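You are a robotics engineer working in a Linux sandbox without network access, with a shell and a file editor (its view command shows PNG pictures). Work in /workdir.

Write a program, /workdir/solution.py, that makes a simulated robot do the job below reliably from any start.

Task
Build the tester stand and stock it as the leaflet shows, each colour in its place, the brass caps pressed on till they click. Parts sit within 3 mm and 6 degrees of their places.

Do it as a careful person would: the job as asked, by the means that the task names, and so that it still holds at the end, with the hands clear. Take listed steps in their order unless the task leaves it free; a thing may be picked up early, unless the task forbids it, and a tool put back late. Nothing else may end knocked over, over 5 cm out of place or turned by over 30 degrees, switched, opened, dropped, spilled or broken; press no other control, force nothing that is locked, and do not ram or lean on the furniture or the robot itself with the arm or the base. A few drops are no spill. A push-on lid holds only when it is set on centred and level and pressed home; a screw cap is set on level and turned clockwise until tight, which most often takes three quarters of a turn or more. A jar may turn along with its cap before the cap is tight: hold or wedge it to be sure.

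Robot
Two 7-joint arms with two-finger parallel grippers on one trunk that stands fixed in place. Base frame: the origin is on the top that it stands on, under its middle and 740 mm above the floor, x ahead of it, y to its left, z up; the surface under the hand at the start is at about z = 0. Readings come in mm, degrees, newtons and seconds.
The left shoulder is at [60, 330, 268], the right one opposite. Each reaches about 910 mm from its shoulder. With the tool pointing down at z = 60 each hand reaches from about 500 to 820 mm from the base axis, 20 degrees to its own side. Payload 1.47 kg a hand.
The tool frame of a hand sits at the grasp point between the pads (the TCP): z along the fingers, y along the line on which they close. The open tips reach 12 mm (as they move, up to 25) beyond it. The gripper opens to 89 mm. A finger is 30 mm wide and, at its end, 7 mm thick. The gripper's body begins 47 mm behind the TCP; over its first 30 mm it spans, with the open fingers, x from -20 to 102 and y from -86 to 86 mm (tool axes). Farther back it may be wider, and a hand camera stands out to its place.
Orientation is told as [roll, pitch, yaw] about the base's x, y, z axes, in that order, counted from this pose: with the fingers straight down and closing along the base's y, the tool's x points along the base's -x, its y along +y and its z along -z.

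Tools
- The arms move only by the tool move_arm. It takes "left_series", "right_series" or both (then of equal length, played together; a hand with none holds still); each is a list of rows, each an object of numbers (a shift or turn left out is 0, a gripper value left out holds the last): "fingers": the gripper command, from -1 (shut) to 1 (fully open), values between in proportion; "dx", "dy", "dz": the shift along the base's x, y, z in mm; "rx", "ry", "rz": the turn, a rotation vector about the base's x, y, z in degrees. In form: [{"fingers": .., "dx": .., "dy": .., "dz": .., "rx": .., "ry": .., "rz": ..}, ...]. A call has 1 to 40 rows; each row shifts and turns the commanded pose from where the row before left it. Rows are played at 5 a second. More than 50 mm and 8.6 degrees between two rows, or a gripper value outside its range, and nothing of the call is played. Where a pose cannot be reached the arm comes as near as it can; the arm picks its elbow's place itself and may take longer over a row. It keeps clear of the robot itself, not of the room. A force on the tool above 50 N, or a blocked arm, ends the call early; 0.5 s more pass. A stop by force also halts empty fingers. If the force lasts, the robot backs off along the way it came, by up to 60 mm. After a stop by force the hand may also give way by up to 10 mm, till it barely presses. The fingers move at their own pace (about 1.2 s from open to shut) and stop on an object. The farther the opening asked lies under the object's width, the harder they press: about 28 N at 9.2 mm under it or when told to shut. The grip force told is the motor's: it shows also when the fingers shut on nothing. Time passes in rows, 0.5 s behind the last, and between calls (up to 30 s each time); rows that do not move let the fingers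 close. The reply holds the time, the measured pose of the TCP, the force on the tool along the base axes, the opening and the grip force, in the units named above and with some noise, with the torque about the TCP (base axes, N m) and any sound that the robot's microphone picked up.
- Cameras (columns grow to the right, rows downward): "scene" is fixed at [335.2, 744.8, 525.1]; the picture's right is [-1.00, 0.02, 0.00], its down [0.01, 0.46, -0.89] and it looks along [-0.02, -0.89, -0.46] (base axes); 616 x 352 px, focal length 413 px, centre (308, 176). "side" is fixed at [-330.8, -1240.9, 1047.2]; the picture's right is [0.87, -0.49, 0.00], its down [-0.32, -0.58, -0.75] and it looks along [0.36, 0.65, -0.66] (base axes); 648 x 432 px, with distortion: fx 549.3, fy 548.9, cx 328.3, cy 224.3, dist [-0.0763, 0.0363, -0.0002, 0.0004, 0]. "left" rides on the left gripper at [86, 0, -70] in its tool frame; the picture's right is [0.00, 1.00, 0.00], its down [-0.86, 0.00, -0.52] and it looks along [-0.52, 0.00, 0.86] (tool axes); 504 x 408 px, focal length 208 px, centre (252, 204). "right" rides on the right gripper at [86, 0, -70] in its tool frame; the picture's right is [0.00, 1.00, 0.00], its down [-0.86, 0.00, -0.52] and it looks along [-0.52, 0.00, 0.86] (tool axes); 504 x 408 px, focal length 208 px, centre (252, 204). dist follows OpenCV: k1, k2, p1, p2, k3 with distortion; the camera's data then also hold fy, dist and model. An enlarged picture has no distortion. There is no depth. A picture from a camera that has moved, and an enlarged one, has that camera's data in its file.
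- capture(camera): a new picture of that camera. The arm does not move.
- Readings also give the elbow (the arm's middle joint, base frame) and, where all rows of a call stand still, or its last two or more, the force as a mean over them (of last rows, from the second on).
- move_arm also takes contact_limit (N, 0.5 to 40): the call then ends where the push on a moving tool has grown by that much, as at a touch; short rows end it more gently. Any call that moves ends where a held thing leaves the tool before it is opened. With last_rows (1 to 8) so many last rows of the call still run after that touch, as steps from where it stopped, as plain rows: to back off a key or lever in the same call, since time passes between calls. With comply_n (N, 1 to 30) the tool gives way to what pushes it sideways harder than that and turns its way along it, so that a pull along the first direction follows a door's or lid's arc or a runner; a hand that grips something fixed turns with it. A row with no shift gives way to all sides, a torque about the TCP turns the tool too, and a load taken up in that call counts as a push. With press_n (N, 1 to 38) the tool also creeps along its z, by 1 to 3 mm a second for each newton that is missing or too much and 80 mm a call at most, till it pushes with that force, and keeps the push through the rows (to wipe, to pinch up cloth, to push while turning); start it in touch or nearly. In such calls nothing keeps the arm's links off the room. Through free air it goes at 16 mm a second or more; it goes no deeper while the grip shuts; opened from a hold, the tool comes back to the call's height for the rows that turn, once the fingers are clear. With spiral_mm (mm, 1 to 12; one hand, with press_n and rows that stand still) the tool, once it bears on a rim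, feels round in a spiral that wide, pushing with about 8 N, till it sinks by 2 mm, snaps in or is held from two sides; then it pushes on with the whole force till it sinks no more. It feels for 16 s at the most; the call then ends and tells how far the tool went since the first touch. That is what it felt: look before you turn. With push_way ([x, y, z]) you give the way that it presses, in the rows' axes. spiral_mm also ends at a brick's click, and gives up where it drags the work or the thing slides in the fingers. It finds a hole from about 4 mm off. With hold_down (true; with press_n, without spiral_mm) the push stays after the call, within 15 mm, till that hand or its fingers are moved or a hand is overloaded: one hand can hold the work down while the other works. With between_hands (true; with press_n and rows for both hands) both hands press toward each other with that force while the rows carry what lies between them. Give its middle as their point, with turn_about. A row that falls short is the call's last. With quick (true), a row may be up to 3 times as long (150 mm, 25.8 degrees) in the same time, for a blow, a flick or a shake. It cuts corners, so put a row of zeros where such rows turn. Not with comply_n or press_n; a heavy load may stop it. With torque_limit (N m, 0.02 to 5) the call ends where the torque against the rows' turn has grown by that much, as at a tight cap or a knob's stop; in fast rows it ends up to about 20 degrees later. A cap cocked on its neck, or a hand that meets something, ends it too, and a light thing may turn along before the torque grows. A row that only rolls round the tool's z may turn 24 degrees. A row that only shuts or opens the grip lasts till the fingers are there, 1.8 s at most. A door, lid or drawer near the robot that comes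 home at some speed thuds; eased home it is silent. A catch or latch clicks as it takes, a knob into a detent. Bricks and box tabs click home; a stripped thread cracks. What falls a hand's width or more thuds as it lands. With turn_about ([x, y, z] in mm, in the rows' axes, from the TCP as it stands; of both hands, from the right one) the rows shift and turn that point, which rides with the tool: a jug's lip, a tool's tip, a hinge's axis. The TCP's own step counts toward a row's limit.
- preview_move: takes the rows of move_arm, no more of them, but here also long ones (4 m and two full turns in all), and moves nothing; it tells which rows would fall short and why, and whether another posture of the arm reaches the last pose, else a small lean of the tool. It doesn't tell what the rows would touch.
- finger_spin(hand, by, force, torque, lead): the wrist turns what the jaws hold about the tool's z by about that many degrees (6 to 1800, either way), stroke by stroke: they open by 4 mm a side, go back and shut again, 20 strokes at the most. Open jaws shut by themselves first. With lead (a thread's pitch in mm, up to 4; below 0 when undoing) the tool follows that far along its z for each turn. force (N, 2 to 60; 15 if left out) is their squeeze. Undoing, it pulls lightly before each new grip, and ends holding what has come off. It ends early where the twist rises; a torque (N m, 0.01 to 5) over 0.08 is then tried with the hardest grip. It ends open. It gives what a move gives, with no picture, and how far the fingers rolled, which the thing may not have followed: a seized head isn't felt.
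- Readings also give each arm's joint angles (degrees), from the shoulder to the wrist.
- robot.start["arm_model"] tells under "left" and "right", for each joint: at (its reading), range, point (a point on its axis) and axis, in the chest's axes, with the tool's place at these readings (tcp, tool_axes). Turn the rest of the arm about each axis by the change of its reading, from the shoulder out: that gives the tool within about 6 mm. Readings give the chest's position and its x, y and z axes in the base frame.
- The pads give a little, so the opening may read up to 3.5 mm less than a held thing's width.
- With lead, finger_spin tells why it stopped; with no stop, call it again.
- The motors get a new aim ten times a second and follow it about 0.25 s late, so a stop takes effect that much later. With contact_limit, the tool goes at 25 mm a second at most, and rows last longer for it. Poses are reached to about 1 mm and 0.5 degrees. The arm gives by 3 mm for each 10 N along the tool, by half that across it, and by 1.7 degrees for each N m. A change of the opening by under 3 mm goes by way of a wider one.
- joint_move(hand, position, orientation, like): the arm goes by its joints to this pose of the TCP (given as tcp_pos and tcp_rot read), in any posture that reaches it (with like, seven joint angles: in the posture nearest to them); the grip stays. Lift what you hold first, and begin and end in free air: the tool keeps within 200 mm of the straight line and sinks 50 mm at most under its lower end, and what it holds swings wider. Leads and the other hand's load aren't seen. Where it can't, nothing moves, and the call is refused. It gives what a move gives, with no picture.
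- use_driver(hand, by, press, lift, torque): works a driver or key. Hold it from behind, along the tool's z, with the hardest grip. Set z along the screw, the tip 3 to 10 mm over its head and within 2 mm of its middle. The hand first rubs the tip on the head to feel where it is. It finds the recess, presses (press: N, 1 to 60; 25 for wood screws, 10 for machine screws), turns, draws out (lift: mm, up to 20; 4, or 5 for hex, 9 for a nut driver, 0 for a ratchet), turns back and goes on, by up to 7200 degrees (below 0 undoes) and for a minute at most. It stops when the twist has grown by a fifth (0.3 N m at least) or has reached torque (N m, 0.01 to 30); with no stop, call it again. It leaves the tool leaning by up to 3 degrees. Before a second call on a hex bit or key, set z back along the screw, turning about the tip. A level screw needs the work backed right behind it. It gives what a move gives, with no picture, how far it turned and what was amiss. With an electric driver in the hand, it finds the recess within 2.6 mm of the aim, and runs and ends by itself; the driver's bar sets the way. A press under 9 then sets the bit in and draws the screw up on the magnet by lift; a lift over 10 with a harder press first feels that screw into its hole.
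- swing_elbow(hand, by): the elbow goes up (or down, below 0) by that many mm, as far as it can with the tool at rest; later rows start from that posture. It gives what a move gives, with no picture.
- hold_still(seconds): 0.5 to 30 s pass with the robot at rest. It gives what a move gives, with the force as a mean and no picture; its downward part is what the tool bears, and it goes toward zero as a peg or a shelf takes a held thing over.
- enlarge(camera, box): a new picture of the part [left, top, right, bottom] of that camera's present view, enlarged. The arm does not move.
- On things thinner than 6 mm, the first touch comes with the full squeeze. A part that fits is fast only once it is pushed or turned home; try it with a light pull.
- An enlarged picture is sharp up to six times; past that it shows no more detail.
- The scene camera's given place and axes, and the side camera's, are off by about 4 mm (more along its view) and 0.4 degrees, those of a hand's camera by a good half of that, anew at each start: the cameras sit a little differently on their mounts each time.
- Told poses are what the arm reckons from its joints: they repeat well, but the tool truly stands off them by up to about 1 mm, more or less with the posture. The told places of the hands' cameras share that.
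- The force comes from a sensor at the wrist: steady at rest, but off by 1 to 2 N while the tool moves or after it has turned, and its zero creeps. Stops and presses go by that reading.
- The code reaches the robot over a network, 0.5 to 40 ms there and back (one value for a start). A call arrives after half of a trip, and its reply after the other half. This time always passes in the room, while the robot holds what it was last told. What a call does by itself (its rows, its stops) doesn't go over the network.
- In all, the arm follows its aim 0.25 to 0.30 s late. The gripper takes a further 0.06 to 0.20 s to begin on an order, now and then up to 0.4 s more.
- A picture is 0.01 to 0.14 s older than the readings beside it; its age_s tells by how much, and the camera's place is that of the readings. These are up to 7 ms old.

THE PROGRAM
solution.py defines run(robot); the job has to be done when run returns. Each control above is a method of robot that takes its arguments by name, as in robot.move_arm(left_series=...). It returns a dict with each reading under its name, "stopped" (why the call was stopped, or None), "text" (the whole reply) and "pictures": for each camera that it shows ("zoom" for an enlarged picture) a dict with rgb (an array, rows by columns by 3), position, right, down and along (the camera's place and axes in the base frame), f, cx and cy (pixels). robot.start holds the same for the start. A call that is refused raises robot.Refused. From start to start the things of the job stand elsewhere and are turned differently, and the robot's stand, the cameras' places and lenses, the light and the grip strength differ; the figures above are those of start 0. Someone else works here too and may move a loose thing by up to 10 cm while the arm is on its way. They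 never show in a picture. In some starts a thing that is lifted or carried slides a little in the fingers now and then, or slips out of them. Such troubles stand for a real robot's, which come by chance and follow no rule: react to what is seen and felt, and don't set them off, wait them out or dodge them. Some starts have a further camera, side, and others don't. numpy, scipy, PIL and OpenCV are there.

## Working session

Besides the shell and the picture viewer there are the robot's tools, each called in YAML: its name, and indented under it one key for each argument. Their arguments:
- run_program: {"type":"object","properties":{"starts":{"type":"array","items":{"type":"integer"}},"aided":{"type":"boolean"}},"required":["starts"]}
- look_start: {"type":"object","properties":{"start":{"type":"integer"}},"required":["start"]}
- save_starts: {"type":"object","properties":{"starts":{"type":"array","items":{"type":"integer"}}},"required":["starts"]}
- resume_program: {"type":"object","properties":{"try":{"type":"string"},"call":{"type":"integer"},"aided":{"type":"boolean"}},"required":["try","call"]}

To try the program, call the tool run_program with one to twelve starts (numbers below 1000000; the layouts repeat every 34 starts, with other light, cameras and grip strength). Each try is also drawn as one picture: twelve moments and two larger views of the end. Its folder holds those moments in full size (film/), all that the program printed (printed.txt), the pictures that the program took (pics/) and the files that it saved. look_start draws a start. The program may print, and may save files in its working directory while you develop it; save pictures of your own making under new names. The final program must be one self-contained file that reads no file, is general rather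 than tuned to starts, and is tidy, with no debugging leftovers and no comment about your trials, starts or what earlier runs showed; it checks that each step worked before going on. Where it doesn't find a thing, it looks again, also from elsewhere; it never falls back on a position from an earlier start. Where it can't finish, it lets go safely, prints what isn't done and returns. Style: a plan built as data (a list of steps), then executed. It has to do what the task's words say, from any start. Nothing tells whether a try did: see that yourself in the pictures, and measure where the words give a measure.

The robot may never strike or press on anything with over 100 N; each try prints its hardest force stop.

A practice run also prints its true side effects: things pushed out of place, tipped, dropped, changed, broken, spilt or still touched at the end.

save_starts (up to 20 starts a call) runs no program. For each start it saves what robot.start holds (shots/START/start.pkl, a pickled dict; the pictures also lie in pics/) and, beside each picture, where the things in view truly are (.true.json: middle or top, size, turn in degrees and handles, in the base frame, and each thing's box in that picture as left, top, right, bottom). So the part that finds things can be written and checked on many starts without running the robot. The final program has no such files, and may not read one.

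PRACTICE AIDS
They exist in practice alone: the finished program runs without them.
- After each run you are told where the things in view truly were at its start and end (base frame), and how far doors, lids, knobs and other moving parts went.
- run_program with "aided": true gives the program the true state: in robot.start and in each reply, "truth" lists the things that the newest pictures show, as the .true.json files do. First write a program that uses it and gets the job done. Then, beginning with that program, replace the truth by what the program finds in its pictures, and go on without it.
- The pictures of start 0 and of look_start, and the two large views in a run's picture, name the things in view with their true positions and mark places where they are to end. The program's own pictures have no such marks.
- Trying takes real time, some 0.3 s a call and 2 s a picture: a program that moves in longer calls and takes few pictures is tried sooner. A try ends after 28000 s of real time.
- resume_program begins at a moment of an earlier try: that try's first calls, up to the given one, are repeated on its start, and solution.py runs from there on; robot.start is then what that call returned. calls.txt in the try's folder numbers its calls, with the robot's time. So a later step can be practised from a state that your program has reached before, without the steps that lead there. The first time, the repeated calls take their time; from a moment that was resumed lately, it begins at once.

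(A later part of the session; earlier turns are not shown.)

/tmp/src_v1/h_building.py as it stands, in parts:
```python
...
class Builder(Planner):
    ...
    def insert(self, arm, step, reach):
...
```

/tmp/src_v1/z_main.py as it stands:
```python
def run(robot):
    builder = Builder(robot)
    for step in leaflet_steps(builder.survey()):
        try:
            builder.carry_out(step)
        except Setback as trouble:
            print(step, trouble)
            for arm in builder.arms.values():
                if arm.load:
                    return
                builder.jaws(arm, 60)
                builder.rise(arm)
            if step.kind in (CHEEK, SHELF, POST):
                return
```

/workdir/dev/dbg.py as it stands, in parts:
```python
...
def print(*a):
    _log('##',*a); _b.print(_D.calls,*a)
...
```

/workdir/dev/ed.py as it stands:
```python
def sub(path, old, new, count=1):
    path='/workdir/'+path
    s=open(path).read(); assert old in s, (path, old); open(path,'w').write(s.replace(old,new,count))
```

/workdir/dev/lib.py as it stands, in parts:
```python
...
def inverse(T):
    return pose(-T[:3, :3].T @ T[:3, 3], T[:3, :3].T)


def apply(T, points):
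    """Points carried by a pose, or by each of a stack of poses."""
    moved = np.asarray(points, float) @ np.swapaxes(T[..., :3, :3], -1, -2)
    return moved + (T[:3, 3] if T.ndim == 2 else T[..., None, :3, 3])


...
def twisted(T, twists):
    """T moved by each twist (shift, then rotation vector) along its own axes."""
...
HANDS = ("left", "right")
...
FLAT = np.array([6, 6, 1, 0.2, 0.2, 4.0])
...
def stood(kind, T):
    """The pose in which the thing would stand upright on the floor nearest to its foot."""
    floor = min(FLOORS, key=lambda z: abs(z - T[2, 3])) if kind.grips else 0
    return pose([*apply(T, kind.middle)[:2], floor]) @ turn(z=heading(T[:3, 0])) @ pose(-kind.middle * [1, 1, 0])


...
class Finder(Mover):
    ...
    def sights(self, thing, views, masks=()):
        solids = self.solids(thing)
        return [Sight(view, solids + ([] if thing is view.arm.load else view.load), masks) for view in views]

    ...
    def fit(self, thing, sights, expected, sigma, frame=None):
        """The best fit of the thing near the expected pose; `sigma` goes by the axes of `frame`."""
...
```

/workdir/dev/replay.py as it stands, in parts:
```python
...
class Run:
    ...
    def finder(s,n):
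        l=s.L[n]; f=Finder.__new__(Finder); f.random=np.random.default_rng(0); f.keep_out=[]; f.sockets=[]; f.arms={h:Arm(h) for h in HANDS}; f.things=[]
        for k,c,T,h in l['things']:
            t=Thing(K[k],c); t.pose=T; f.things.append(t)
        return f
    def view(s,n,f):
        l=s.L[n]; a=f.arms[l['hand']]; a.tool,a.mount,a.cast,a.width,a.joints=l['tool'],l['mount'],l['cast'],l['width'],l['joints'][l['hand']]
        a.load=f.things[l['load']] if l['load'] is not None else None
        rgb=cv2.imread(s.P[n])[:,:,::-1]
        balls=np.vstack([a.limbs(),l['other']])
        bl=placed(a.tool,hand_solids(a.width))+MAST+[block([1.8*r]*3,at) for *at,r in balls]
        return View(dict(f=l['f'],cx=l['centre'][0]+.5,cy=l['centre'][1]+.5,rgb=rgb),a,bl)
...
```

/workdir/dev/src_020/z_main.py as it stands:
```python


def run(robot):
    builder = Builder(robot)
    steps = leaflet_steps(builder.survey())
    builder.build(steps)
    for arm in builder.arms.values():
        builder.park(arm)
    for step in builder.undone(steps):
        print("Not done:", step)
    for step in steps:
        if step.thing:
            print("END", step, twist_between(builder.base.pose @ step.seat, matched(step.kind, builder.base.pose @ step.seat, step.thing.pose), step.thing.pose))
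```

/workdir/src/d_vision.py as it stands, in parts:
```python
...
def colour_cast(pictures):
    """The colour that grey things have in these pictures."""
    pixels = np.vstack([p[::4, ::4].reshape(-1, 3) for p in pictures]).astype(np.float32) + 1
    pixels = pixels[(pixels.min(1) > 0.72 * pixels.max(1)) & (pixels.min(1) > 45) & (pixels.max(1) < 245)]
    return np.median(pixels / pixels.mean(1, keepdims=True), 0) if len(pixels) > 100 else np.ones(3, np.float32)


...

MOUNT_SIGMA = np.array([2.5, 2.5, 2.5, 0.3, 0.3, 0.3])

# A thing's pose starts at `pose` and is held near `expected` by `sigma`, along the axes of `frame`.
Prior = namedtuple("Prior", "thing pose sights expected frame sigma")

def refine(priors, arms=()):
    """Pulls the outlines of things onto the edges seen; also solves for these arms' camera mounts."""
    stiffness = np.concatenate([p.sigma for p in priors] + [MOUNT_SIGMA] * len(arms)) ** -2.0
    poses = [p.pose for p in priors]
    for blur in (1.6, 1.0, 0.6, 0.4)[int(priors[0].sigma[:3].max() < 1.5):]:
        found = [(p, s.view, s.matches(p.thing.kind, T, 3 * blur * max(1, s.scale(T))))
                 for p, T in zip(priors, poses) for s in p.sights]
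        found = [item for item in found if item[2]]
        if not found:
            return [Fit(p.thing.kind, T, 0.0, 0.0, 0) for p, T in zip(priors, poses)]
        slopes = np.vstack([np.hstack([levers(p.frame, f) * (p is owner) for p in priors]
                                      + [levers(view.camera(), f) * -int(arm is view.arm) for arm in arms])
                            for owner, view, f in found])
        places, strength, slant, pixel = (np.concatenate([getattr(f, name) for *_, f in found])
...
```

```bash
cd /workdir && ls runs | tail -40 | tr '\n' ' '; for d in runs/024_start*; do echo $d; grep -E "mounts|SURVEYED" $d/log.txt | cut -c1-170; done; cat src/e_motion.py | head -120
```

```text
013_start12 013_start13 013_start3 013_start7 013_start8 014_start47 015_start13 015_start14 015_start15 015_start2 016_start13 016_start14 016_start15 016_start2 017_start14 018_start14 019_start14 020_start13 020_start14 020_start15 020_start2 021_start14 021_start2 022_start13 022_start14 022_start15 022_start2 023_start13 024_start0 024_start1 024_start10 024_start11 024_start12 024_start3 024_start4 024_start5 024_start6 024_start7 024_start8 024_start9 runs/024_start0
  24   40   mounts 8 [0.0, 0.0, 0.0, 0.0, 0.0, 0.0] [-0.99, 0.91, 0.93, -0.07, -0.14, -0.03]
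  24   40   mounts 8 [1.46, 1.03, -5.52, -0.1, 0.01, -0.08] [-1.0, 0.99, 0.89, -0.06, -0.14, -0.03]
  42  102   mounts 16 [1.29, 1.4, -4.99, -0.08, 0.02, -0.04] [-0.85, 1.51, 1.13, 0.01, -0.16, -0.03]
  42  102 SURVEYED [] pinned 9 base [ 292.1 -266.9   13.1] -6.5
runs/024_start1
  24   39   mounts 8 [-1.51, -0.67, -3.75, 0.42, -0.1, -0.16] [-2.12, -1.6, 0.62, -0.18, -0.06, 0.12]
  24   39   mounts 8 [-1.7, -0.03, -8.88, 0.15, -0.14, -0.18] [-1.92, -1.39, 0.25, -0.16, -0.09, 0.13]
  41   99   mounts 16 [1.07, -0.35, -8.27, 0.1, -0.4, -0.35] [-1.5, -0.75, 0.96, -0.08, -0.14, 0.17]
  41   99 SURVEYED [] pinned 9 base [ 279.7 -219.9   12.9] -90.1
runs/024_start10
  24   38   mounts 8 [-0.17, -0.78, -2.11, 0.05, -0.08, 0.1] [0.76, 0.82, -4.61, 0.17, 0.01, -0.01]
  24   38   mounts 8 [1.0, -0.31, -2.68, 0.1, -0.24, 0.05] [0.63, 0.9, -4.98, 0.17, 0.02, 0.03]
  42  100   mounts 16 [0.55, -0.72, -2.11, 0.06, -0.18, -0.0] [0.5, 1.53, -4.46, 0.25, 0.03, 0.06]
  42  100 SURVEYED [] pinned 9 base [ 280.1 -120.1   13. ] -90.0
runs/024_start11
  24   38   mounts 8 [0.0, 0.0, 0.0, 0.0, 0.0, 0.0] [1.73, -2.06, -2.32, -0.13, -0.02, -0.04]
  24   38   mounts 8 [0.03, 2.57, -2.37, -0.23, -0.02, -0.05] [1.72, -2.04, -2.96, -0.13, -0.02, -0.0]
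  42  100   mounts 16 [-0.57, 2.89, -2.03, -0.2, 0.05, 0.01] [1.67, -1.57, -2.63, -0.08, -0.01, -0.06]
  42  100 SURVEYED [] pinned 9 base [ 505.5 -273.5   13.2] -9.0
runs/024_start12
  25   38   mounts 8 [-0.57, 0.1, -4.58, -0.25, -0.16, 0.09] [-1.59, 1.44, -3.39, -0.05, 0.19, 0.1]
  25   38   mounts 8 [-1.15, -0.07, -4.18, -0.27, -0.09, 0.1] [-1.63, 1.54, -3.95, -0.05, 0.19, 0.12]
  44  103   mounts 16 [-0.57, 1.63, -2.95, -0.06, -0.15, 0.1] [-1.55, 1.38, -4.44, -0.08, 0.17, 0.16]
  44  103 SURVEYED [] pinned 9 base [236.5 -27.4  13.1] 139.1
runs/024_start3
  24   41   mounts 8 [-0.8, -0.12, -0.57, 0.07, 0.01, 0.07] [-1.85, -1.17, -2.24, 0.17, -0.03, -0.02]
  24   41   mounts 8 [-0.59, -0.53, -1.69, 0.01, -0.01, 0.08] [-1.75, -1.27, -2.83, 0.14, -0.05, -0.01]
  43  105   mounts 16 [-0.0, 0.16, -0.91, 0.08, -0.08, 0.02] [-1.86, -0.35, -2.31, 0.24, -0.04, 0.07]
  43  105 SURVEYED [] pinned 9 base [ 222.4 -107.3   13. ] -94.9
runs/024_start4
  25   39   mounts 8 [-0.37, -1.18, 1.05, 0.19, 0.01, -0.01] [0.79, 0.9, -3.76, -0.01, -0.07, 0.03]
  25   39   mounts 8 [-0.13, -1.48, 0.05, 0.14, -0.01, 0.03] [0.9, 0.11, -4.68, -0.12, -0.08, -0.01]
  44  106   mounts 16 [0.03, -0.18, 1.05, 0.3, -0.02, 0.02] [1.72, 0.99, -4.01, -0.02, -0.17, 0.01]
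  44  106 SURVEYED [] pinned 9 base [228.3 -71.4  13.1] -91.6
runs/024_start5
  24   40   mounts 8 [0.43, 3.58, 0.78, -0.16, 0.04, 0.06] [-0.41, -2.48, 0.33, -0.19, 0.08, -0.31]
  24   40   mounts 8 [1.15, 1.61, 2.61, 0.07, -0.07, 0.14] [-0.24, -1.0, -0.62, -0.22, 0.06, -0.34]
  40   99   mounts 15 [2.58, 0.42, 1.59, 0.16, -0.24, 0.07] [0.1, 2.5, -0.67, -0.33, 0.03, -0.39]
  40   99   mounts 15 [2.58, 0.42, 1.59, 0.16, -0.24, 0.07] [0.1, 2.5, -0.67, -0.33, 0.03, -0.39]
  58  146   mounts 23 [1.21, 1.37, 2.51, 0.26, -0.09, 0.05] [0.31, 2.84, -0.51, -0.3, 0.01, -0.37]
  58  146 SURVEYED [] pinned 4 base [ 261.4 -121.9   13.2] -89.7
runs/024_start6
  24   38   mounts 8 [-0.3, 1.32, -0.78, -0.02, 0.0, -0.02] [3.3, -0.48, -0.26, -0.18, -0.16, -0.2]
  24   38   mounts 8 [-0.7, 0.61, -3.74, -0.23, -0.09, 0.09] [2.96, -0.45, -0.18, -0.16, -0.11, -0.21]
  42  101   mounts 16 [-1.19, 0.54, -2.61, -0.18, -0.03, 0.12] [3.29, 0.7, 0.53, -0.03, -0.15, -0.17]
  42  101 SURVEYED [] pinned 9 base [ 273.5 -232.5   13.1] -93.3
runs/024_start7
  24   38   mounts 8 [-1.23, 1.7, -3.6, 0.04, -0.19, -0.08] [0.17, 1.75, -2.18, -0.07, -0.08, -0.06]
  24   38   mounts 8 [-0.64, 0.89, -4.59, -0.05, -0.23, -0.1] [0.5, 1.35, -2.34, -0.13, -0.1, -0.13]
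  43  101   mounts 16 [-1.02, 1.51, -3.8, 0.02, -0.19, -0.06] [0.77, 1.54, -2.01, -0.1, -0.12, -0.14]
  43  101 SURVEYED [] pinned 9 base [ 219.3 -109.9   12.9] 7.9
runs/024_start8
  25   40   mounts 8 [-0.15, -0.64, -0.39, -0.24, 0.07, -0.09] [0.1, -1.02, 0.17, 0.1, 0.05, -0.08]
  25   40   mounts 8 [0.14, -0.39, -0.54, -0.22, 0.03, -0.08] [0.46, -0.91, 0.44, 0.13, 0.1, -0.17]
  42  100   mounts 16 [0.24, 0.89, 0.14, -0.07, 0.02, -0.08] [0.44, -0.09, 1.84, 0.25, 0.08, -0.13]
  42  100 SURVEYED [] pinned 9 base [270.6 184.   13. ] -93.4
runs/024_start9
  24   39   mounts 8 [-2.16, 0.86, 0.52, -0.01, -0.15, -0.12] [-0.21, -0.46, -1.24, -0.0, 0.0, -0.15]
  24   39   mounts 8 [-2.15, 0.74, 0.06, -0.06, -0.15, -0.16] [0.05, -0.43, -1.87, -0.02, -0.04, -0.09]
  42  102   mounts 16 [-0.7, 1.26, 1.06, 0.02, -0.27, -0.29] [0.38, -0.0, -1.74, 0.01, -0.09, -0.04]
  42  102 SURVEYED [] pinned 8 base [ 275.5 -108.4   13.1] -90.5
# ---------------------------------------------------------------- moving

CRUISE = 120.0
UNSEEN_TOP = 245.0
UNSEEN = block((500, 1800, UNSEEN_TOP), (550, 0, UNSEEN_TOP / 2))

# Each search for a way tries so many more stopovers, which have a load so much above its ends.
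ROUTE_SEARCHES = ((0, 0, 0), (40, -100, 60), (200, -100, 110), (60, 110, 170), (150, 110, 500), (400, -500, 500))


def fences(right, left):
    """Solids that keep the elbows out of the room beside the table's ends, which is not seen."""
    return [block((600, 600, 2000), (-130, y, 0)) for y in (min(right, -520) - 300, max(left, 520) + 300)]


class Setback(Exception):
    """A step did not work out and has to be planned afresh."""


class Arm:
    """One arm: its readings, its commanded pose, its camera's error and what it holds."""

    def __init__(self, hand):
        self.hand = hand
        self.mount, self.cast = np.eye(4), np.ones(3)
        self.aim = self.wide = self.load = self.hold = self.gripped = None

    def read(self, reply):
        def value(name):
            return np.array(reply[f"{self.hand}_{name}"], float)

        attitude = Rotation.from_euler("xyz", value("tcp_rot"), degrees=True).as_matrix()
        self.tool = pose(value("tcp_pos"), attitude) @ DOWN
        self.joints, self.force = value("joint angles"), value("force")
        self.width, self.squeeze = float(value("width")), float(value("grasp_force"))
        if self.aim is None or max(gap(self.aim, self.tool)) > 2.5:
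            self.aim = self.tool
        if self.load:
            self.load.pose = self.tool @ self.hold

    def check_load(self):
        """The jaws shut further when their load slips out."""
        if self.load and self.width < self.gripped - 2.5:
            thing, self.load = self.load, None
            thing.lose()
            raise Setback(f"the {thing} slipped out of the fingers")

    def body(self):
        """Balls that fill the hand and its load, in the tool frame."""
        balls = hand_balls(self.width)
        return np.vstack([balls, carried(self.hold, self.load.kind.balls)]) if self.load else balls

    def limbs(self):
        return np.vstack(link_balls(self.hand, link_poses(self.hand, self.joints)))

    def balls(self):
        return np.vstack([self.limbs(), carried(self.tool, self.body())])


class Mover:
    """Moves the two arms among the things that are known to stand on the table."""

    def __init__(self, robot):
        self.robot = robot
        self.arms = {hand: Arm(hand) for hand in HANDS}
        self.things, self.keep_out, self.clicked = [], [], False
        self.random = np.random.default_rng(0)
        self.read(robot.start)

    def read(self, reply):
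        self.clicked |= bool(re.search(r"heard:.*(click|snap)", reply.get("text", "")))
        for arm in self.arms.values():
            arm.read(reply)
        for arm in self.arms.values():
            arm.check_load()
        return reply

    def other(self, arm):
        return self.arms[HANDS[arm.hand == HANDS[0]]]

    def resting(self, *but):
        """The things with a known place on the table."""
        held = [arm.load for arm in self.arms.values()]
        return [thing for thing in self.things if thing.pose is not None and thing not in (*but, *held)]

    def solids(self, *but):
        return [solid for thing in self.resting(*but) for solid in thing.solids()]

    def arm_room(self, arm, joints, body, solids, others=None):
        """Room that the links have to spare in each posture: to things, mast, arm and other arm."""
        links = link_poses(arm.hand, joints)
        limbs, tool = link_balls(arm.hand, links), carried(links[-1], body)
        moving = np.concatenate(limbs[1:], -2)
        far_end = np.concatenate([moving, tool], -2)
        others = self.other(arm).balls() if others is None else others
        return np.stack([room(moving, solids + self.keep_out + [TABLE, WALL]) - 20, room(moving, MAST) - 15,
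                         self_room(limbs, tool) - 22, ball_room(far_end, others) - 35], -1)

    def leeway(self, arm, joints, floor):
        """Each kind of room that an arm on its way has to spare, for each posture."""
        body, solids = arm.body(), self.solids()
        tool = carried(link_poses(arm.hand, joints)[-1], body)
        return np.c_[self.arm_room(arm, joints, body, solids),
                     room(tool, solids + self.keep_out + MAST + [WALL]) - 30,
                     (tool[..., 2] - tool[..., 3]).min(-1) - floor]

    def open_way(self, arm, a, b, spare, floor):
        """Whether the joints can go straight from a to b; `spare` is the leeway at both ends."""
        count = int(np.clip(np.abs((b - a) * [1, 1, 1, 0.8, 0.5, 0.5, 0.3]).sum() / 3, 3, 60))
        joints = np.linspace(a, b, count + 1)
        path = link_poses(arm.hand, joints)[-1][:, :3, 3]
        bulge = np.linalg.norm(path - np.linspace(path[0], path[-1], count + 1), axis=1).max()
        if bulge > 150 or path[:, 2].min() < min(path[0, 2], path[-1, 2]) - 35:
            return False
        from_ends = np.abs(joints[:, None] - [a, b]).max(-1)
        needed = np.minimum(np.min(spare + from_ends[..., None] / 4, 1), 0) - 2
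        return all((self.leeway(arm, joints[part], floor) >= needed[part]).all()
                   for part in (slice(2, None, 4), np.arange(count + 1) % 4 != 2))

    def nearest_posture(self, arm, tool, like):
```

```bash
cd /workdir && sed -n 120,276p src/e_motion.py; cat src/z_main.py
```

```text
    def nearest_posture(self, arm, tool, like):
        joints = postures(arm.hand, tool, 2.0)
        return joints[np.argmin(((joints - like) ** 2).sum(1))] if len(joints) else None

    def stopovers(self, arm, goal, count):
        """Postures that a way round things may lead through."""
        out, line = [PARKED], np.linspace(arm.joints, goal, 5)
        tools = link_poses(arm.hand, line)[-1]
        tools[:, :3, 3] = np.linspace(tools[0, :3, 3], tools[-1, :3, 3], 5)
        for tool, like in zip(tools, line):
            out += [self.nearest_posture(arm, shift(z=lift) @ tool, like) for lift in (20, 50, 85, 130, 170, 260)]
        out = [joints for joints in out if joints is not None]
        pairs = np.array(out + [arm.joints, goal])[self.random.integers(len(out) + 2, size=(2, count))]
        share = self.random.random((count, 1))
        scatter = self.random.normal(size=(count, 7)) * self.random.uniform(0, 40, (count, 1))
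        mixed = pairs[0] * share + pairs[1] * (1 - share) + scatter
        return np.vstack([out, mixed[joint_slack(mixed) > 4]])

    def route(self, arm, goal, floor):
        """The postures along a short free way to the goal; a load is carried as low as may be."""
        nodes = np.array([arm.joints, goal])
        spare = self.leeway(arm, nodes, floor)
        tested = {}
        for count, least, most in ROUTE_SEARCHES:
            if count:
                extra = self.stopovers(arm, goal, count)
                leeway = self.leeway(arm, extra, floor)
                clear = leeway.min(1) > 0
                nodes, spare = np.vstack([nodes, extra[clear]]), np.vstack([spare, leeway[clear]])
            change = np.abs(nodes[:, None] - nodes)
            height = spare[:, -1] - spare[:2, -1].max()
            barred = ((height < least) | (height > most)) & (np.arange(len(nodes)) > 1) & bool(arm.load)
            cost = 45 + change.max(-1) + change[..., :6].sum(-1) / 2 + np.maximum(height, 0) * bool(arm.load)
            cost[(change[..., :6].max(-1) > 110) | barred] = np.inf
            for _ in range(count + 2):
                for pair, free in tested.items():
                    if not free:
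                        cost[pair] = cost[pair[::-1]] = np.inf
                before = dijkstra(cost, indices=0, return_predecessors=True)[1]
                if before[1] < 0:
                    break
                chain = [1]
                while chain[0]:
                    chain.insert(0, before[chain[0]])
                for a, b in zip(chain, chain[1:]):
                    if (a, b) not in tested:
                        tested[a, b] = self.open_way(arm, nodes[a], nodes[b], spare[[a, b]], floor)
                    if not tested[a, b]:
                        break
                else:
                    return nodes[chain[1:]]
        raise Setback(f"no free way for the {arm.hand} arm")

    def joint_move(self, arm, tool, like):
        """Moves by the joints; tells whether the robot took the order."""
        attitude = Rotation.from_matrix((tool @ DOWN)[:3, :3]).as_euler("xyz", degrees=True)
        try:
            reply = self.robot.joint_move(hand=arm.hand, position=tool[:3, 3].tolist(),
                                          orientation=attitude.tolist(), like=like.tolist())
        except self.robot.Refused:
            return False
        arm.aim = tool
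        if self.read(reply)["stopped"]:
            raise Setback(f"the {arm.hand} arm was stopped on its way")
        return True

    def swing(self, arm, joints, splits=2):
        """Goes to a posture. A move that the robot refuses is split up, and at last made in rows."""
        tool = link_poses(arm.hand, joints)[-1]
        if self.joint_move(arm, tool, joints):
            return
        if splits:
            self.swing(arm, (arm.joints + joints) / 2, splits - 1)
            self.swing(arm, joints, splits - 1)
        elif not self.glide(arm, tool, contact_limit=10) or max(gap(arm.tool, tool)) > 8:
            raise Setback(f"the {arm.hand} arm does not get through")

    def travel(self, arm, goal, floor=CRUISE):
        """Takes the arm to a posture, with hand and load above the loose things."""
        for _ in range(3 if np.abs(arm.joints - goal).max() > 1 else 0):
            for joints in self.route(arm, goal, floor):
                self.swing(arm, joints)
                if np.abs(arm.joints - joints).max() > 25:
                    break
            else:
                return
        if max(gap(arm.tool, link_poses(arm.hand, goal)[-1])) > 8:
            raise Setback(f"the {arm.hand} arm does not get through")

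    def park(self, arm, floor=CRUISE):
        if np.abs(arm.joints - PARKED).max() > 12:
            self.travel(arm, PARKED, floor)

    def play(self, arm, steps, width=None, **options):
        """Plays steps (shift, rotation vector); the jaws set out for `width` with the first."""
        rows = [dict(zip(("dx", "dy", "dz", "rx", "ry", "rz"), map(float, step))) for step in steps]
        if width is not None:
            rows[0]["fingers"] = float(np.clip(2 * width / OPEN - 1, -1, 1))
        for step in steps:
            arm.aim = pose(arm.aim[:3, 3] + step[:3], (turn(*step[3:]) @ arm.aim)[:3, :3])
        reply = self.read(self.robot.move_arm(**{f"{arm.hand}_series": rows}, **options))
        if reply["stopped"] or "press_n" in options:
            arm.aim = arm.tool
        return reply

    def glide(self, arm, tool, stride=30.0, **options):
        """Takes the tool straight to a pose; tells whether it got there without a stop."""
        change = np.r_[tool[:3, 3] - arm.aim[:3, 3], rotvec(tool @ inverse(arm.aim))]
        count = max(np.linalg.norm(change[:3]) / stride, np.linalg.norm(change[3:]) / 6, 1)
        count = min(int(np.ceil(count)), 40)
        return not self.play(arm, [change / count] * count, **options)["stopped"]

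    def climb(self, arm, strides, **options):
        """Moves the tool up, or down, by each of the strides."""
        return self.play(arm, np.outer(strides, [0, 0, 1, 0, 0, 0]), **options)

    def push(self, arm, force, rows):
        """Presses straight down and gives way to the sides."""
        return self.play(arm, np.zeros((rows, 6)), press_n=force, comply_n=2, push_way=[0, 0, -1])

    def wiggle(self, arm, radius):
        """Goes once round a small circle while pressing lightly down."""
        circle = radius * spokes(8)
        shifts = np.diff(np.vstack([0 * UP, circle, circle[0], 0 * UP]), axis=0)
        self.play(arm, np.c_[shifts, 0 * shifts], press_n=3, push_way=[0, 0, -1])

    def ease(self, arm):
        """Ends a push, which has left the commanded pose below the true one."""
        if not self.joint_move(arm, arm.tool, arm.joints):
            self.climb(arm, [0.8 * max(arm.force[2], 0)])
        arm.aim = arm.tool

    def jaws(self, arm, width):
        self.play(arm, np.zeros((1, 6)), width)

    def hover_height(self, arm, tool):
        """How far above this pose the hand and its load are clear of everything."""
        lifts = np.arange(0, 300, 10.0)
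        balls = carried(np.array([shift(z=lift) @ tool for lift in lifts]), arm.body())
        clear = (room(balls, self.solids()) > 33) & ((balls[..., 2] - balls[..., 3]).min(1) > CRUISE + 3)
        return lifts[np.argmax(clear) if clear.any() else -1]

    def hover(self, arm, tool, like):
        """Takes the arm to a place above a pose of the tool, in a posture near `like`."""
        joints = self.nearest_posture(arm, shift(z=self.hover_height(arm, tool)) @ tool, like)
        if joints is None:
            raise Setback(f"out of the {arm.hand} arm's reach")
        self.travel(arm, joints)

    def rise(self, arm):
        """Lifts the hand straight up till it is free to travel, gently at first."""
        height = self.hover_height(arm, arm.tool)
        if height:
            strides = np.diff(np.minimum(np.cumsum([0, 4, 8, 12, 16] + [25] * 12), height))
            self.climb(arm, strides[strides > 0])


def run(robot):
    builder = Builder(robot)
    try:
        steps = builder.survey()
    except Setback as trouble:
        builder.withdraw()
        print("Nothing is done:", trouble)
        return
    builder.build(steps)
    builder.withdraw()
    undone = builder.undone(steps)
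    print("Not done: " + "; ".join(map(str, undone)) if undone else "The stand is built and stocked.")
```

```bash
cd /workdir && cat src/g_grasping.py; cat dev/vis.py | head -40; cat dev/caps.py
```

```text
# ---------------------------------------------------------------- choosing a grasp

TILTS = [side * tilt for tilt in (8, 15, 22, 30, 37, 45, 52, 60, 75, 90) for side in (1, -1)] + [0]
PAD = 15.5
RELEASE_GAP = 7.0
WORST_COST = 16.0

# The jaws come with `opening` and shut to `width`. `hold` is the part's pose in the tool frame,
# `part` its pose on the table.
Grasp = namedtuple("Grasp", "cost width opening hold")
Reach = namedtuple("Reach", "cost part joints")
Choice = namedtuple("Choice", "cost thing arm grasp pick place")


def grasps(grips, frame=np.eye(4), spare=16.0):
    """The ways to take each grip, given in `frame`; the hand may lean about its closing line."""
    out = []
    for grip, tilt in itertools.product(grips, TILTS):
        sine, cosine = np.sin(np.radians(tilt)), np.cos(np.radians(tilt))
        ahead = (grip.reach - PAD * cosine) * np.clip(tilt / 45, -1, 1)
        tool = (frame @ turn(z=grip.across) @ shift(grip.x - ahead, 0, grip.tip + PAD * abs(sine))
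                @ turn(y=tilt) @ DOWN @ shift(z=-tip_reach(grip.width)))
        out.append(Grasp(grip.cost + (tilt / 40) ** 2 + abs(tilt) / 100, grip.width,
                         min(grip.width + spare, OPEN), inverse(tool)))
    return out


def alike(kind, T):
    """All poses in which the part looks as it does at T."""
    if kind.round and abs(T[2, 2]) < 0.999:
        level = unit(np.cross(UP, T[:3, 2]))
        T = pose(T[:3, 3], np.c_[np.cross(level, T[:3, 2]), level, T[:3, 2]])
    return [T @ turn(z=twist) for twist in kind.turns]


def laid(kind, rest):
    """The pose in which the part lies as `rest` says, with its middle over the origin."""
    return pose([*-apply(rest, kind.middle)[:2], -lowest(kind, rest)]) @ rest


def rest_of(kind, T):
    """The nearest attitude in which the part lies on one of its six sides."""
    sides = [turn(*way) for way in ((0, 0, 0), (180, 0, 0), (90, 0, 0), (-90, 0, 0), (0, 90, 0), (0, -90, 0))]
    return max(sides, key=lambda rest: rest[2, :3] @ alike(kind, T)[0][2, :3])


def handholds(thing):
    """Grasps across the middle of a part as it lies; they serve to put it elsewhere."""
    lying = laid(thing.kind, rest_of(thing.kind, thing.pose))
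    size = np.ptp(apply(lying, thing.kind.corners), axis=0)
    grips = [Grip(across, size[1 - k], 0, max(size[2] / 2 - 12, 1.5), min(size[k] / 2 - 1.5, 14), 1 + size[1 - k] / 80)
             for k, across in ((0, 0), (1, 90), (0, 180), (1, 270)) if size[1 - k] < OPEN - 8]
    return grasps(grips, inverse(lying), 10.0)


class Planner(Finder):
    """Finds a hand, a grasp and postures that take a thing from where it is to a goal."""

    # The more whim, the less likely it is that a choice that has failed is made again.
    whim = 0.0

    def approaches(self, thing, grasp, poses, opening):
        """Those poses of the thing at which the open hand can come straight down on it."""
        poses = np.array(poses).reshape(-1, 4, 4)
        poses = poses[(poses @ inverse(grasp.hold))[:, 2, 2] < -0.2]
        if not len(poses):
            return []
        tools = np.array([shift(z=lift) @ poses @ inverse(grasp.hold) for lift in (0, 8, 25, 50, 80, 120)])
        balls, solids = hand_balls(opening), self.solids(thing) + MAST + FEET
        clear = room(carried(tools, balls), solids + [TABLE], 15.0)
        shut = room(carried(tools[0], finger_balls(grasp.width)), solids + [TABLE], 5.0)
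        own = room(carried(np.linalg.inv(poses) @ tools, balls), thing.kind.solids, 5.0)
        free = np.vstack([clear, shut + 1, own]).min(0) > 1.2
        cost = (1.5 * ramp(clear[1:].min(0), 8, 1) + ramp(tools[0, :, 2, 2], -0.75, -0.25)
                + self.whim * self.random.random(len(poses)))
        return sorted(zip(cost[free], poses[free]), key=lambda option: option[0])

    def reach(self, arm, thing, grasp, approaches, bound):
        """The approach that suits the arm best, if it costs less than the bound."""
        body = np.vstack([hand_balls(grasp.opening), carried(grasp.hold, thing.kind.balls)])
        parked = link_poses(self.other(arm).hand, PARKED)
        others = np.vstack([*link_balls(self.other(arm).hand, parked), carried(parked[-1], hand_balls(OPEN))])
        solids, best = self.solids(thing), None
        options = []
        for cost, part in approaches:
            joints = postures(arm.hand, part @ inverse(grasp.hold), 5.0)
            if len(joints):
                costs = cost + strain(arm.hand, joints)
                order = np.argsort(costs)[:24]
                options.append((costs[order], part, joints[order]))
        for costs, part, joints in sorted(options, key=lambda option: option[0][0]):
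            if costs[0] > bound:
                break
            spare = self.arm_room(arm, joints, body, solids, others).min(1)
            costs = np.where(spare > 0, costs + ramp(spare, 30, 0), np.inf)
            cost, low = costs.min(), joints[np.argmin(costs)]
            if cost < bound:
                high = self.nearest_posture(arm, shift(z=110) @ part @ inverse(grasp.hold), low)
                if (high is not None and np.abs(high - low).max() < 45
                        and self.arm_room(arm, high, body, solids, others).min() > 0):
                    best, bound = Reach(cost, part, low), cost
        return best

    def choose(self, thing, starts, goals, options, bound=WORST_COST):
        """The best of the optional grasps to take the thing from a start to a goal, or None."""
        best = None
        starts, goals = ([T for given in poses for T in alike(thing.kind, given)] for poses in (starts, goals))
        for grasp in sorted(options, key=lambda grasp: grasp.cost):
            if grasp.cost + 1.2 > bound:
                break
            picks = self.approaches(thing, grasp, starts, grasp.opening)
            places = picks and self.approaches(thing, grasp, goals, grasp.width + RELEASE_GAP)
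            for arm in self.arms.values() if places else ():
                cost = grasp.cost + 0.4 * (np.abs(self.other(arm).joints - PARKED).max() > 12)
                pick = self.reach(arm, thing, grasp, picks, bound - cost - 0.3)
                place = pick and self.reach(arm, thing, grasp, places, bound - cost - pick.cost)
                if place:
                    bound = cost + pick.cost + place.cost
                    best = Choice(bound, thing, arm, grasp, pick, place)
        return best

    def usable(self, thing):
        """The grasps of any sort with which some arm can take the thing from where it is."""
        starts = alike(thing.kind, thing.pose)
        return [grasp for grasp in grasps(thing.kind.grips) + handholds(thing)
                for picks in [self.approaches(thing, grasp, starts, grasp.opening)]
                if any(self.reach(arm, thing, grasp, picks, WORST_COST - grasp.cost) for arm in self.arms.values())]

    def clear_spots(self, thing, count=6):
        """Clear places on the table or on a board, amid the other things; the handiest come first."""
        others = self.resting(thing)
        sides = [other.middle()[1] for other in others]
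        points = lattice(np.arange(160, 580, 20), np.arange(min(sides), max(sides), 20), [0])
        probes = np.c_[points, np.zeros(len(points))]
        low = room(probes[:, None], self.solids(thing) + MAST + FEET, 100.0)
        for board in (other for other in others if other.kind is BOARD):
            inside = (BOARD.corners.max(0) - np.abs(apply(inverse(board.pose), points)))[:, :2].min(1)
            beside = room(probes[:, None] + [0, 0, 9, 0], self.solids(thing, board), 100.0)
            low, points[inside > 0, 2] = np.where(inside > 0, np.minimum(inside, beside), low), 9
        high = room(probes[:, None] + [0, 0, 110, 0], self.solids(thing) + MAST + FEET, 130.0)
        stretch = np.min([np.abs(np.linalg.norm((points - at)[:, :2], axis=1) - 400) for at in SHOULDER.values()], 0)
        cost = (3 * ramp(low, 80, 20) + 2 * ramp(high, 130, 60) + stretch / 100
                + np.linalg.norm(points - thing.middle(), axis=1) / 400)
        spots = []
        for k in np.argsort(cost):
            if low[k] > 25 and len(spots) < count and all(np.linalg.norm(points[k] - spot) > 110 for spot in spots):
                spots.append(points[k])
        return spots

    def poses_at(self, thing, spot, rest):
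        """The poses in which the thing lies at a spot as `rest` says, clear of all else."""
        kind = thing.kind
        yaws = [0] if kind.round and abs(rest[2, 2]) > 0.5 else range(0, 360, 45)
        poses = np.array([pose(spot) @ turn(z=yaw) @ laid(kind, rest) for yaw in yaws])
        floor = [other for other in self.resting() if other.kind is BOARD and spot[2] > 0]
        return list(poses[room(carried(poses, kind.balls), self.solids(thing, *floor) + MAST + FEET) > 12])

    def detour(self, thing, seat):
        """A move to a clear spot, from where the thing gets to its seat in one or two more."""
        options = self.choose(thing, [seat], [seat], grasps(thing.kind.grips)) and self.usable(thing)
        for spot in self.clear_spots(thing) if options else ():
            goals = [seat]
            for rest in thing.kind.rests:
                onward = self.choose(thing, self.poses_at(thing, spot, rest), goals, grasps(thing.kind.grips), 10)
                if onward:
                    goals.append(onward.pick.part)
                    choice = self.choose(thing, [thing.pose], goals[-1:], options)
                    if choice:
                        return choice
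        for spot in self.clear_spots(thing) if options else ():
            if np.linalg.norm(spot - thing.middle()) > 80:
                rest = rest_of(thing.kind, thing.pose)
                choice = self.choose(thing, [thing.pose], self.poses_at(thing, spot, rest), options)
                if choice:
                    return choice
        return None

    def clearing(self, thing, seat, movable):
        """A move that takes another part out of the way of the thing, or off its seat."""
        balls = carried(np.array([thing.pose, seat]), thing.kind.balls)
        near = {other: room(balls, other.solids(), 100.0).min() for other in movable if other is not thing}
        for other in sorted((other for other in near if near[other] < 100), key=near.get)[:4]:
            known, other.pose = other.pose, None
            helps = self.usable(thing) and self.choose(thing, [seat], [seat], grasps(thing.kind.grips))
            other.pose = known
            options = helps and self.usable(other)
            for spot in self.clear_spots(other) if options else ():
                if room(balls, [block((1, 1, 1), spot)], 200.0).min() > 140:
                    goals = [T for rest in (np.eye(4), rest_of(other.kind, known)) for T in self.poses_at(other, spot, rest)]
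                    choice = self.choose(other, [known], goals, options)
                    if choice:
                        return choice
        return None


import sys,pickle,json,glob,time; sys.path[:0]=['/workdir/dev','/workdir']
from lib import *
from mont import mont
KN={'tester stand base':BASE,'shelf cheek':CHEEK,'forked post':POST,'bottle shelf':SHELF,'header sign':SIGN,'serum tester':BOTTLE,'cream tester':JAR,'name plate':PLATE}
def truth_things(lst):
    out=[]
    for t in lst:
        n=t['name']; col=None
        if n.split()[0] in COLOURS: col,n=n.split(' ',1)
        if n not in KN: continue
        th=Thing(KN[n],col); th.tilt=t['tilt']; th.pose=shift(*t['centre'])@turn(z=t['yaw'])@pose(-th.kind.middle); out.append(th)
    return out
def truth(s):
    T={}
    for f in glob.glob(f'/workdir/shots/{s%34}/pics/*.true.json'):
        for t in json.load(open(f))['things']: T[(t['name'],tuple(t['centre']))]=t
    return truth_things(T.values())
def blinds_of(hand,joints,tool,width):
    b=placed(tool,hand_solids(width))+MAST
    for h in HANDS:
        for x in np.vstack(link_balls(h,link_poses(h,joints[h]))): b.append(block([1.8*x[3]]*3,x[:3]))
    return b
def survey(path):
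    d=pickle.load(open(path,'rb')); arms={h:Arm(h) for h in HANDS}; V=[]
    for v in d['views']:
        a=arms[v['hand']]; a.tool=v['tool']; V.append(View(v['pic'],a,blinds_of(v['hand'],v['joints'],v['tool'],v['width'])))
    for a in arms.values(): a.cast=colour_cast([v.rgb for v in V if v.arm is a])
    return V
def draw(view,things,scale=1,gain=1.3,crop=None,colour=(0,0,255)):
    im=cv2.resize(np.clip(view.rgb[:,:,::-1]*gain,0,255).astype(np.uint8),None,fx=scale,fy=scale,interpolation=cv2.INTER_CUBIC); c=None
    for th in things:
        if th.pose is None: continue
        f=Sight(view).matches(th.kind,th.pose,2)
        if f is None: continue
        uv=(view.pixels(apply(inverse(view.camera()),f.points))+0.5)*scale; c=uv.mean(0)
        for u,v in uv.astype(int): im[v:v+(2 if scale>2 else 1),u:u+(2 if scale>2 else 1)]=colour
    if crop and c is not None:
        im=cv2.copyMakeBorder(im,crop,crop,crop,crop,0); u,v=c.astype(int); im=im[v:v+2*crop,u:u+2*crop]
    return im
import sys,glob,re
import numpy as np
np.set_printoptions(suppress=True,precision=1)
def vec(s): return np.array(s.split(),float)
for p in sys.argv[1:]:
  for f in sorted(glob.glob(f'/workdir/runs/{p}*/log.txt')):
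    L=open(f).read().split('\n'); pick=None; fits={}; pos=None
    for l in L:
        if 'PICK brass' in l: m=re.search(r'tilt (\d+) (\w+) \S+ (w\S+) lean (\S+)',l); pick='t%s %s lean %s'%(m[1],m[2][0],m[4]); fits={}; pos=None
        m=re.search(r'fit (brass cap|forked post) \[(.*?)\] (\d+)/(\d+) n(\d+) (GRIPPED|SLID|SWAYED) \[(.*)\]',l)
        if m and pick:
            fits[m[6]]='%s %s'%(m[3],vec(m[7])[[0,1,2] if m[6]!='SWAYED' else [0,1,3,4,5]])
            if m[6]=='SWAYED': pos=np.zeros(3); first=None
        m=re.search(r'play \w (\d+) .*moved \[(.*?)\](.*)',l)
        if m and pos is not None:
            pos=pos+vec(m[2])
            if first is None and int(m[1])>10: first=pos.copy()
        m=re.search(r'^ *(\d+).*SINK brass cap at (\S+) mm (\w+) proud (\S+) calls (\d+)',l)
        if m: print(f.split('/')[-2][9:],m[1],pick,m[3][0],'p',m[4],'c',m[5],'G',fits.get('GRIPPED'),'S',fits.get('SLID'),'post',fits.get('SWAYED'),'d',pos-first if first is not None else '')
```

```bash
cd /workdir && cat dev/ed.py && python3 - <<'E'
import sys; sys.path.insert(0,'dev')
from ed import sub
sub('src/d_vision.py','''def refine(priors, arms=()):
    """Pulls the outlines of things onto the edges seen; also solves for these arms' camera mounts."""''','''def refine(priors, arms=(), coarsest=1.6):
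    """Pulls the outlines of things onto the edges seen; also solves for these arms' camera mounts."""''')
sub('src/d_vision.py','''    for blur in (1.6, 1.0, 0.6, 0.4)[int(priors[0].sigma[:3].max() < 1.5):]:
''','''    for blur in (blur for blur in BLURS if blur <= min(coarsest, 1.2 * priors[0].sigma[:3].max() + 0.3)):
''')
E
grep -n "sigma\[:3\]" src/*.py
```

```text
def sub(path, old, new, count=1):
    path='/workdir/'+path
    s=open(path).read(); assert old in s, (path, old); open(path,'w').write(s.replace(old,new,count))
src/d_vision.py:253:    for blur in (blur for blur in BLURS if blur <= min(coarsest, 1.2 * priors[0].sigma[:3].max() + 0.3)):
src/f_finding.py:145:        if sigma[:3].max() > 1.5:
```

```bash
cd /workdir && python3 - <<'E'
import sys; sys.path.insert(0,'dev')
from ed import sub
sub('src/d_vision.py','''MOUNT_SIGMA = np.array([2.5, 2.5, 2.5, 0.3, 0.3, 0.3])
''','''MOUNT_SIGMA = np.array([2.5, 2.5, 3.5, 0.3, 0.3, 0.3])
BLURS = (4.0, 2.5, 1.6, 1.0, 0.6, 0.4)
''')
E
./build.sh dev/dbg.py
cat > dev/t20.py <<'E'
from replay import *
import time,os
def setup(run):
    R=Run(run); ks=sorted(R.L)[:8]; last=[n for n in sorted(R.L) if R.L[n]['load'] is not None][0]
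    f=R.finder(last); f.things=f.things[:4]
    true={h:[R.L[n]['mount'] for n in sorted(R.L) if R.L[n]['hand']==h and n>=last][:1] for h in HANDS}
    import re
    m=[l for l in open(R.d+'/log.txt') if 'mounts' in l][-1]
    tw=[np.array(eval(x)) for x in re.findall(r'\[.*?\]',m)]
    true={h:twisted(np.eye(4),t)[0] for h,t in zip(HANDS,tw)}
    views=[]
    for n in ks:
        R.L[n]['load']=None; views.append(R.view(n,f))
    for arm in f.arms.values(): arm.cast=colour_cast([v.rgb for v in views if v.arm is arm])
    return f,views,true
def cal(f,things,views,levels):
    for c in levels:
        level=[stood(t.kind,t.pose) for t in things]
        priors=[Prior(t,T,f.sights(t,views),T,T,FLAT*[1,1,.3,.3,.3,1]) for t,T in zip(things,level)]
        fits=refine(priors,list(f.arms.values()),c)
        for t,x in zip(things,fits): t.pose=x.pose
    return sum(x.edges*x.count for x in fits)/sum(x.count for x in fits)
rng=np.random.default_rng(1)
for run in sys.argv[1:]:
    f,views,true=setup(run); flat=[f.things[0],f.things[2],f.things[3]]; P=[t.pose for t in f.things]; told=[v.told for v in views]
    out=[]
    for k in range(4):
        err={h:twisted(np.eye(4),rng.normal(size=6)*[3,3,4,.3,.3,.3])[0] for h in HANDS}
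        for v,T in zip(views,told): v.told=T@true[v.arm.hand]@inverse(err[v.arm.hand]); v.maps.pop('blinds',None)
        for a in f.arms.values(): a.mount=np.eye(4)
        for t,T in zip(f.things,P): t.pose=T
        st=[f.fit(t,f.sights(t,views),t.pose,FLAT).pose for t in flat]
        row=[]
        for levels in ((1.6,1.6),(4,1.6),(2.5,2.5),(4,4)):
            for a in f.arms.values(): a.mount=np.eye(4)
            for t,T in zip(flat,st): t.pose=T
            s=cal(f,flat,views,levels)
            e=[np.linalg.norm((apply(a.mount,[0,0,470])-apply(err[h],[0,0,470]))[:2]) for h,a in f.arms.items()]
            row.append('%d %.1f %.1f'%(100*s,*e))
        print(run,k,' | '.join(row),flush=True)
E
cd dev; (time python3 t20.py 024_start5 024_start0 024_start1 024_start3 024_start4 024_start6 > /tmp/a.txt) 2>&1 | grep real & python3 t20.py 024_start7 024_start8 024_start9 024_start10 024_start11 024_start12 > /tmp/b.txt; wait; cat /tmp/a.txt /tmp/b.txt
```

```text
real	1m40.275s
024_start5 0 74 0.2 0.2 | 74 0.2 0.2 | 74 0.3 0.2 | 74 0.2 0.2
024_start5 1 74 0.3 0.1 | 74 0.3 0.1 | 74 0.3 0.1 | 74 0.3 0.1
024_start5 2 58 8.2 8.6 | 74 0.3 0.2 | 58 8.2 8.6 | 74 0.3 0.2
024_start5 3 74 0.2 0.2 | 74 0.2 0.2 | 74 0.2 0.2 | 74 0.2 0.2
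024_start0 0 82 0.2 0.0 | 82 0.2 0.0 | 82 0.2 0.0 | 82 0.2 0.0
024_start0 1 82 0.2 0.0 | 82 0.2 0.0 | 82 0.2 0.0 | 82 0.2 0.0
024_start0 2 65 0.2 3.3 | 82 0.2 0.0 | 82 0.2 0.0 | 82 0.2 0.0
024_start0 3 82 0.2 0.0 | 82 0.2 0.0 | 82 0.2 0.0 | 82 0.2 0.0
024_start1 0 79 0.1 0.1 | 79 0.1 0.1 | 79 0.1 0.1 | 79 0.1 0.1
024_start1 1 79 0.1 0.1 | 79 0.1 0.1 | 79 0.1 0.1 | 79 0.1 0.1
024_start1 2 79 0.1 0.1 | 79 0.1 0.1 | 79 0.1 0.1 | 79 0.1 0.1
024_start1 3 57 0.0 5.6 | 79 0.1 0.1 | 79 0.1 0.1 | 79 0.1 0.1
024_start3 0 81 0.1 0.1 | 81 0.1 0.1 | 81 0.1 0.1 | 81 0.1 0.1
024_start3 1 81 0.1 0.1 | 81 0.1 0.1 | 81 0.1 0.1 | 81 0.1 0.1
024_start3 2 81 0.1 0.1 | 81 0.1 0.1 | 81 0.1 0.1 | 81 0.1 0.1
024_start3 3 75 2.6 0.1 | 81 0.1 0.1 | 81 0.1 0.1 | 81 0.1 0.1
024_start4 0 79 0.1 0.1 | 79 0.1 0.1 | 79 0.1 0.1 | 79 0.1 0.1
024_start4 1 79 0.0 0.1 | 79 0.0 0.1 | 79 0.0 0.1 | 79 0.0 0.1
024_start4 2 79 0.0 0.1 | 79 0.0 0.1 | 79 0.0 0.1 | 79 0.0 0.1
024_start4 3 79 0.1 0.1 | 79 0.1 0.1 | 79 0.1 0.1 | 79 0.1 0.1
024_start6 0 80 0.5 0.1 | 80 0.5 0.1 | 80 0.5 0.1 | 80 0.5 0.1
024_start6 1 79 0.6 0.1 | 79 0.6 0.1 | 79 0.6 0.1 | 79 0.6 0.1
024_start6 2 59 5.6 5.9 | 79 0.6 0.1 | 79 0.6 0.1 | 79 0.6 0.1
024_start6 3 79 0.5 0.1 | 80 0.5 0.1 | 79 0.5 0.1 | 79 0.5 0.1
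024_start7 0 80 0.1 0.1 | 80 0.1 0.1 | 80 0.1 0.1 | 80 0.1 0.1
024_start7 1 80 0.1 0.0 | 80 0.1 0.0 | 80 0.1 0.0 | 80 0.1 0.0
024_start7 2 52 10.7 15.1 | 80 0.3 0.1 | 80 0.3 0.1 | 80 0.3 0.1
024_start7 3 80 0.1 0.1 | 80 0.1 0.1 | 80 0.1 0.1 | 80 0.1 0.1
024_start8 0 80 0.1 0.2 | 80 0.1 0.2 | 80 0.1 0.2 | 80 0.1 0.2
024_start8 1 80 0.1 0.3 | 80 0.1 0.3 | 80 0.1 0.3 | 80 0.1 0.3
024_start8 2 80 0.1 0.2 | 80 0.1 0.2 | 80 0.1 0.2 | 80 0.1 0.2
024_start8 3 80 0.1 0.2 | 80 0.1 0.2 | 80 0.1 0.2 | 80 0.1 0.2
024_start9 0 76 0.4 0.2 | 76 0.4 0.2 | 76 0.4 0.2 | 76 0.4 0.2
024_start9 1 76 0.5 0.2 | 76 0.5 0.2 | 76 0.5 0.2 | 76 0.5 0.2
024_start9 2 76 0.5 0.2 | 76 0.5 0.2 | 76 0.5 0.2 | 76 0.5 0.2
024_start9 3 76 0.5 0.2 | 76 0.5 0.2 | 76 0.5 0.2 | 76 0.5 0.2
024_start10 0 81 0.0 0.0 | 81 0.0 0.0 | 81 0.0 0.0 | 81 0.0 0.0
024_start10 1 81 0.1 0.0 | 81 0.1 0.0 | 81 0.1 0.0 | 81 0.1 0.0
024_start10 2 81 0.0 0.1 | 81 0.0 0.1 | 81 0.0 0.1 | 81 0.0 0.1
024_start10 3 81 0.0 0.0 | 81 0.0 0.0 | 81 0.0 0.0 | 81 0.0 0.0
024_start11 0 55 4.5 8.4 | 79 0.0 0.1 | 79 0.0 0.1 | 79 0.0 0.0
024_start11 1 79 0.1 0.1 | 79 0.1 0.1 | 79 0.1 0.1 | 79 0.1 0.1
024_start11 2 79 0.1 0.1 | 79 0.1 0.1 | 79 0.1 0.1 | 79 0.1 0.1
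024_start11 3 79 0.0 0.1 | 79 0.0 0.1 | 79 0.0 0.1 | 79 0.0 0.1
024_start12 0 75 0.1 0.1 | 75 0.1 0.1 | 75 0.1 0.1 | 75 0.1 0.1
024_start12 1 75 0.1 0.1 | 75 0.1 0.1 | 75 0.1 0.1 | 75 0.1 0.1
024_start12 2 75 0.1 0.1 | 75 0.1 0.1 | 75 0.1 0.1 | 75 0.1 0.1
024_start12 3 75 0.1 0.1 | 75 0.1 0.1 | 75 0.1 0.1 | 75 0.1 0.1
```

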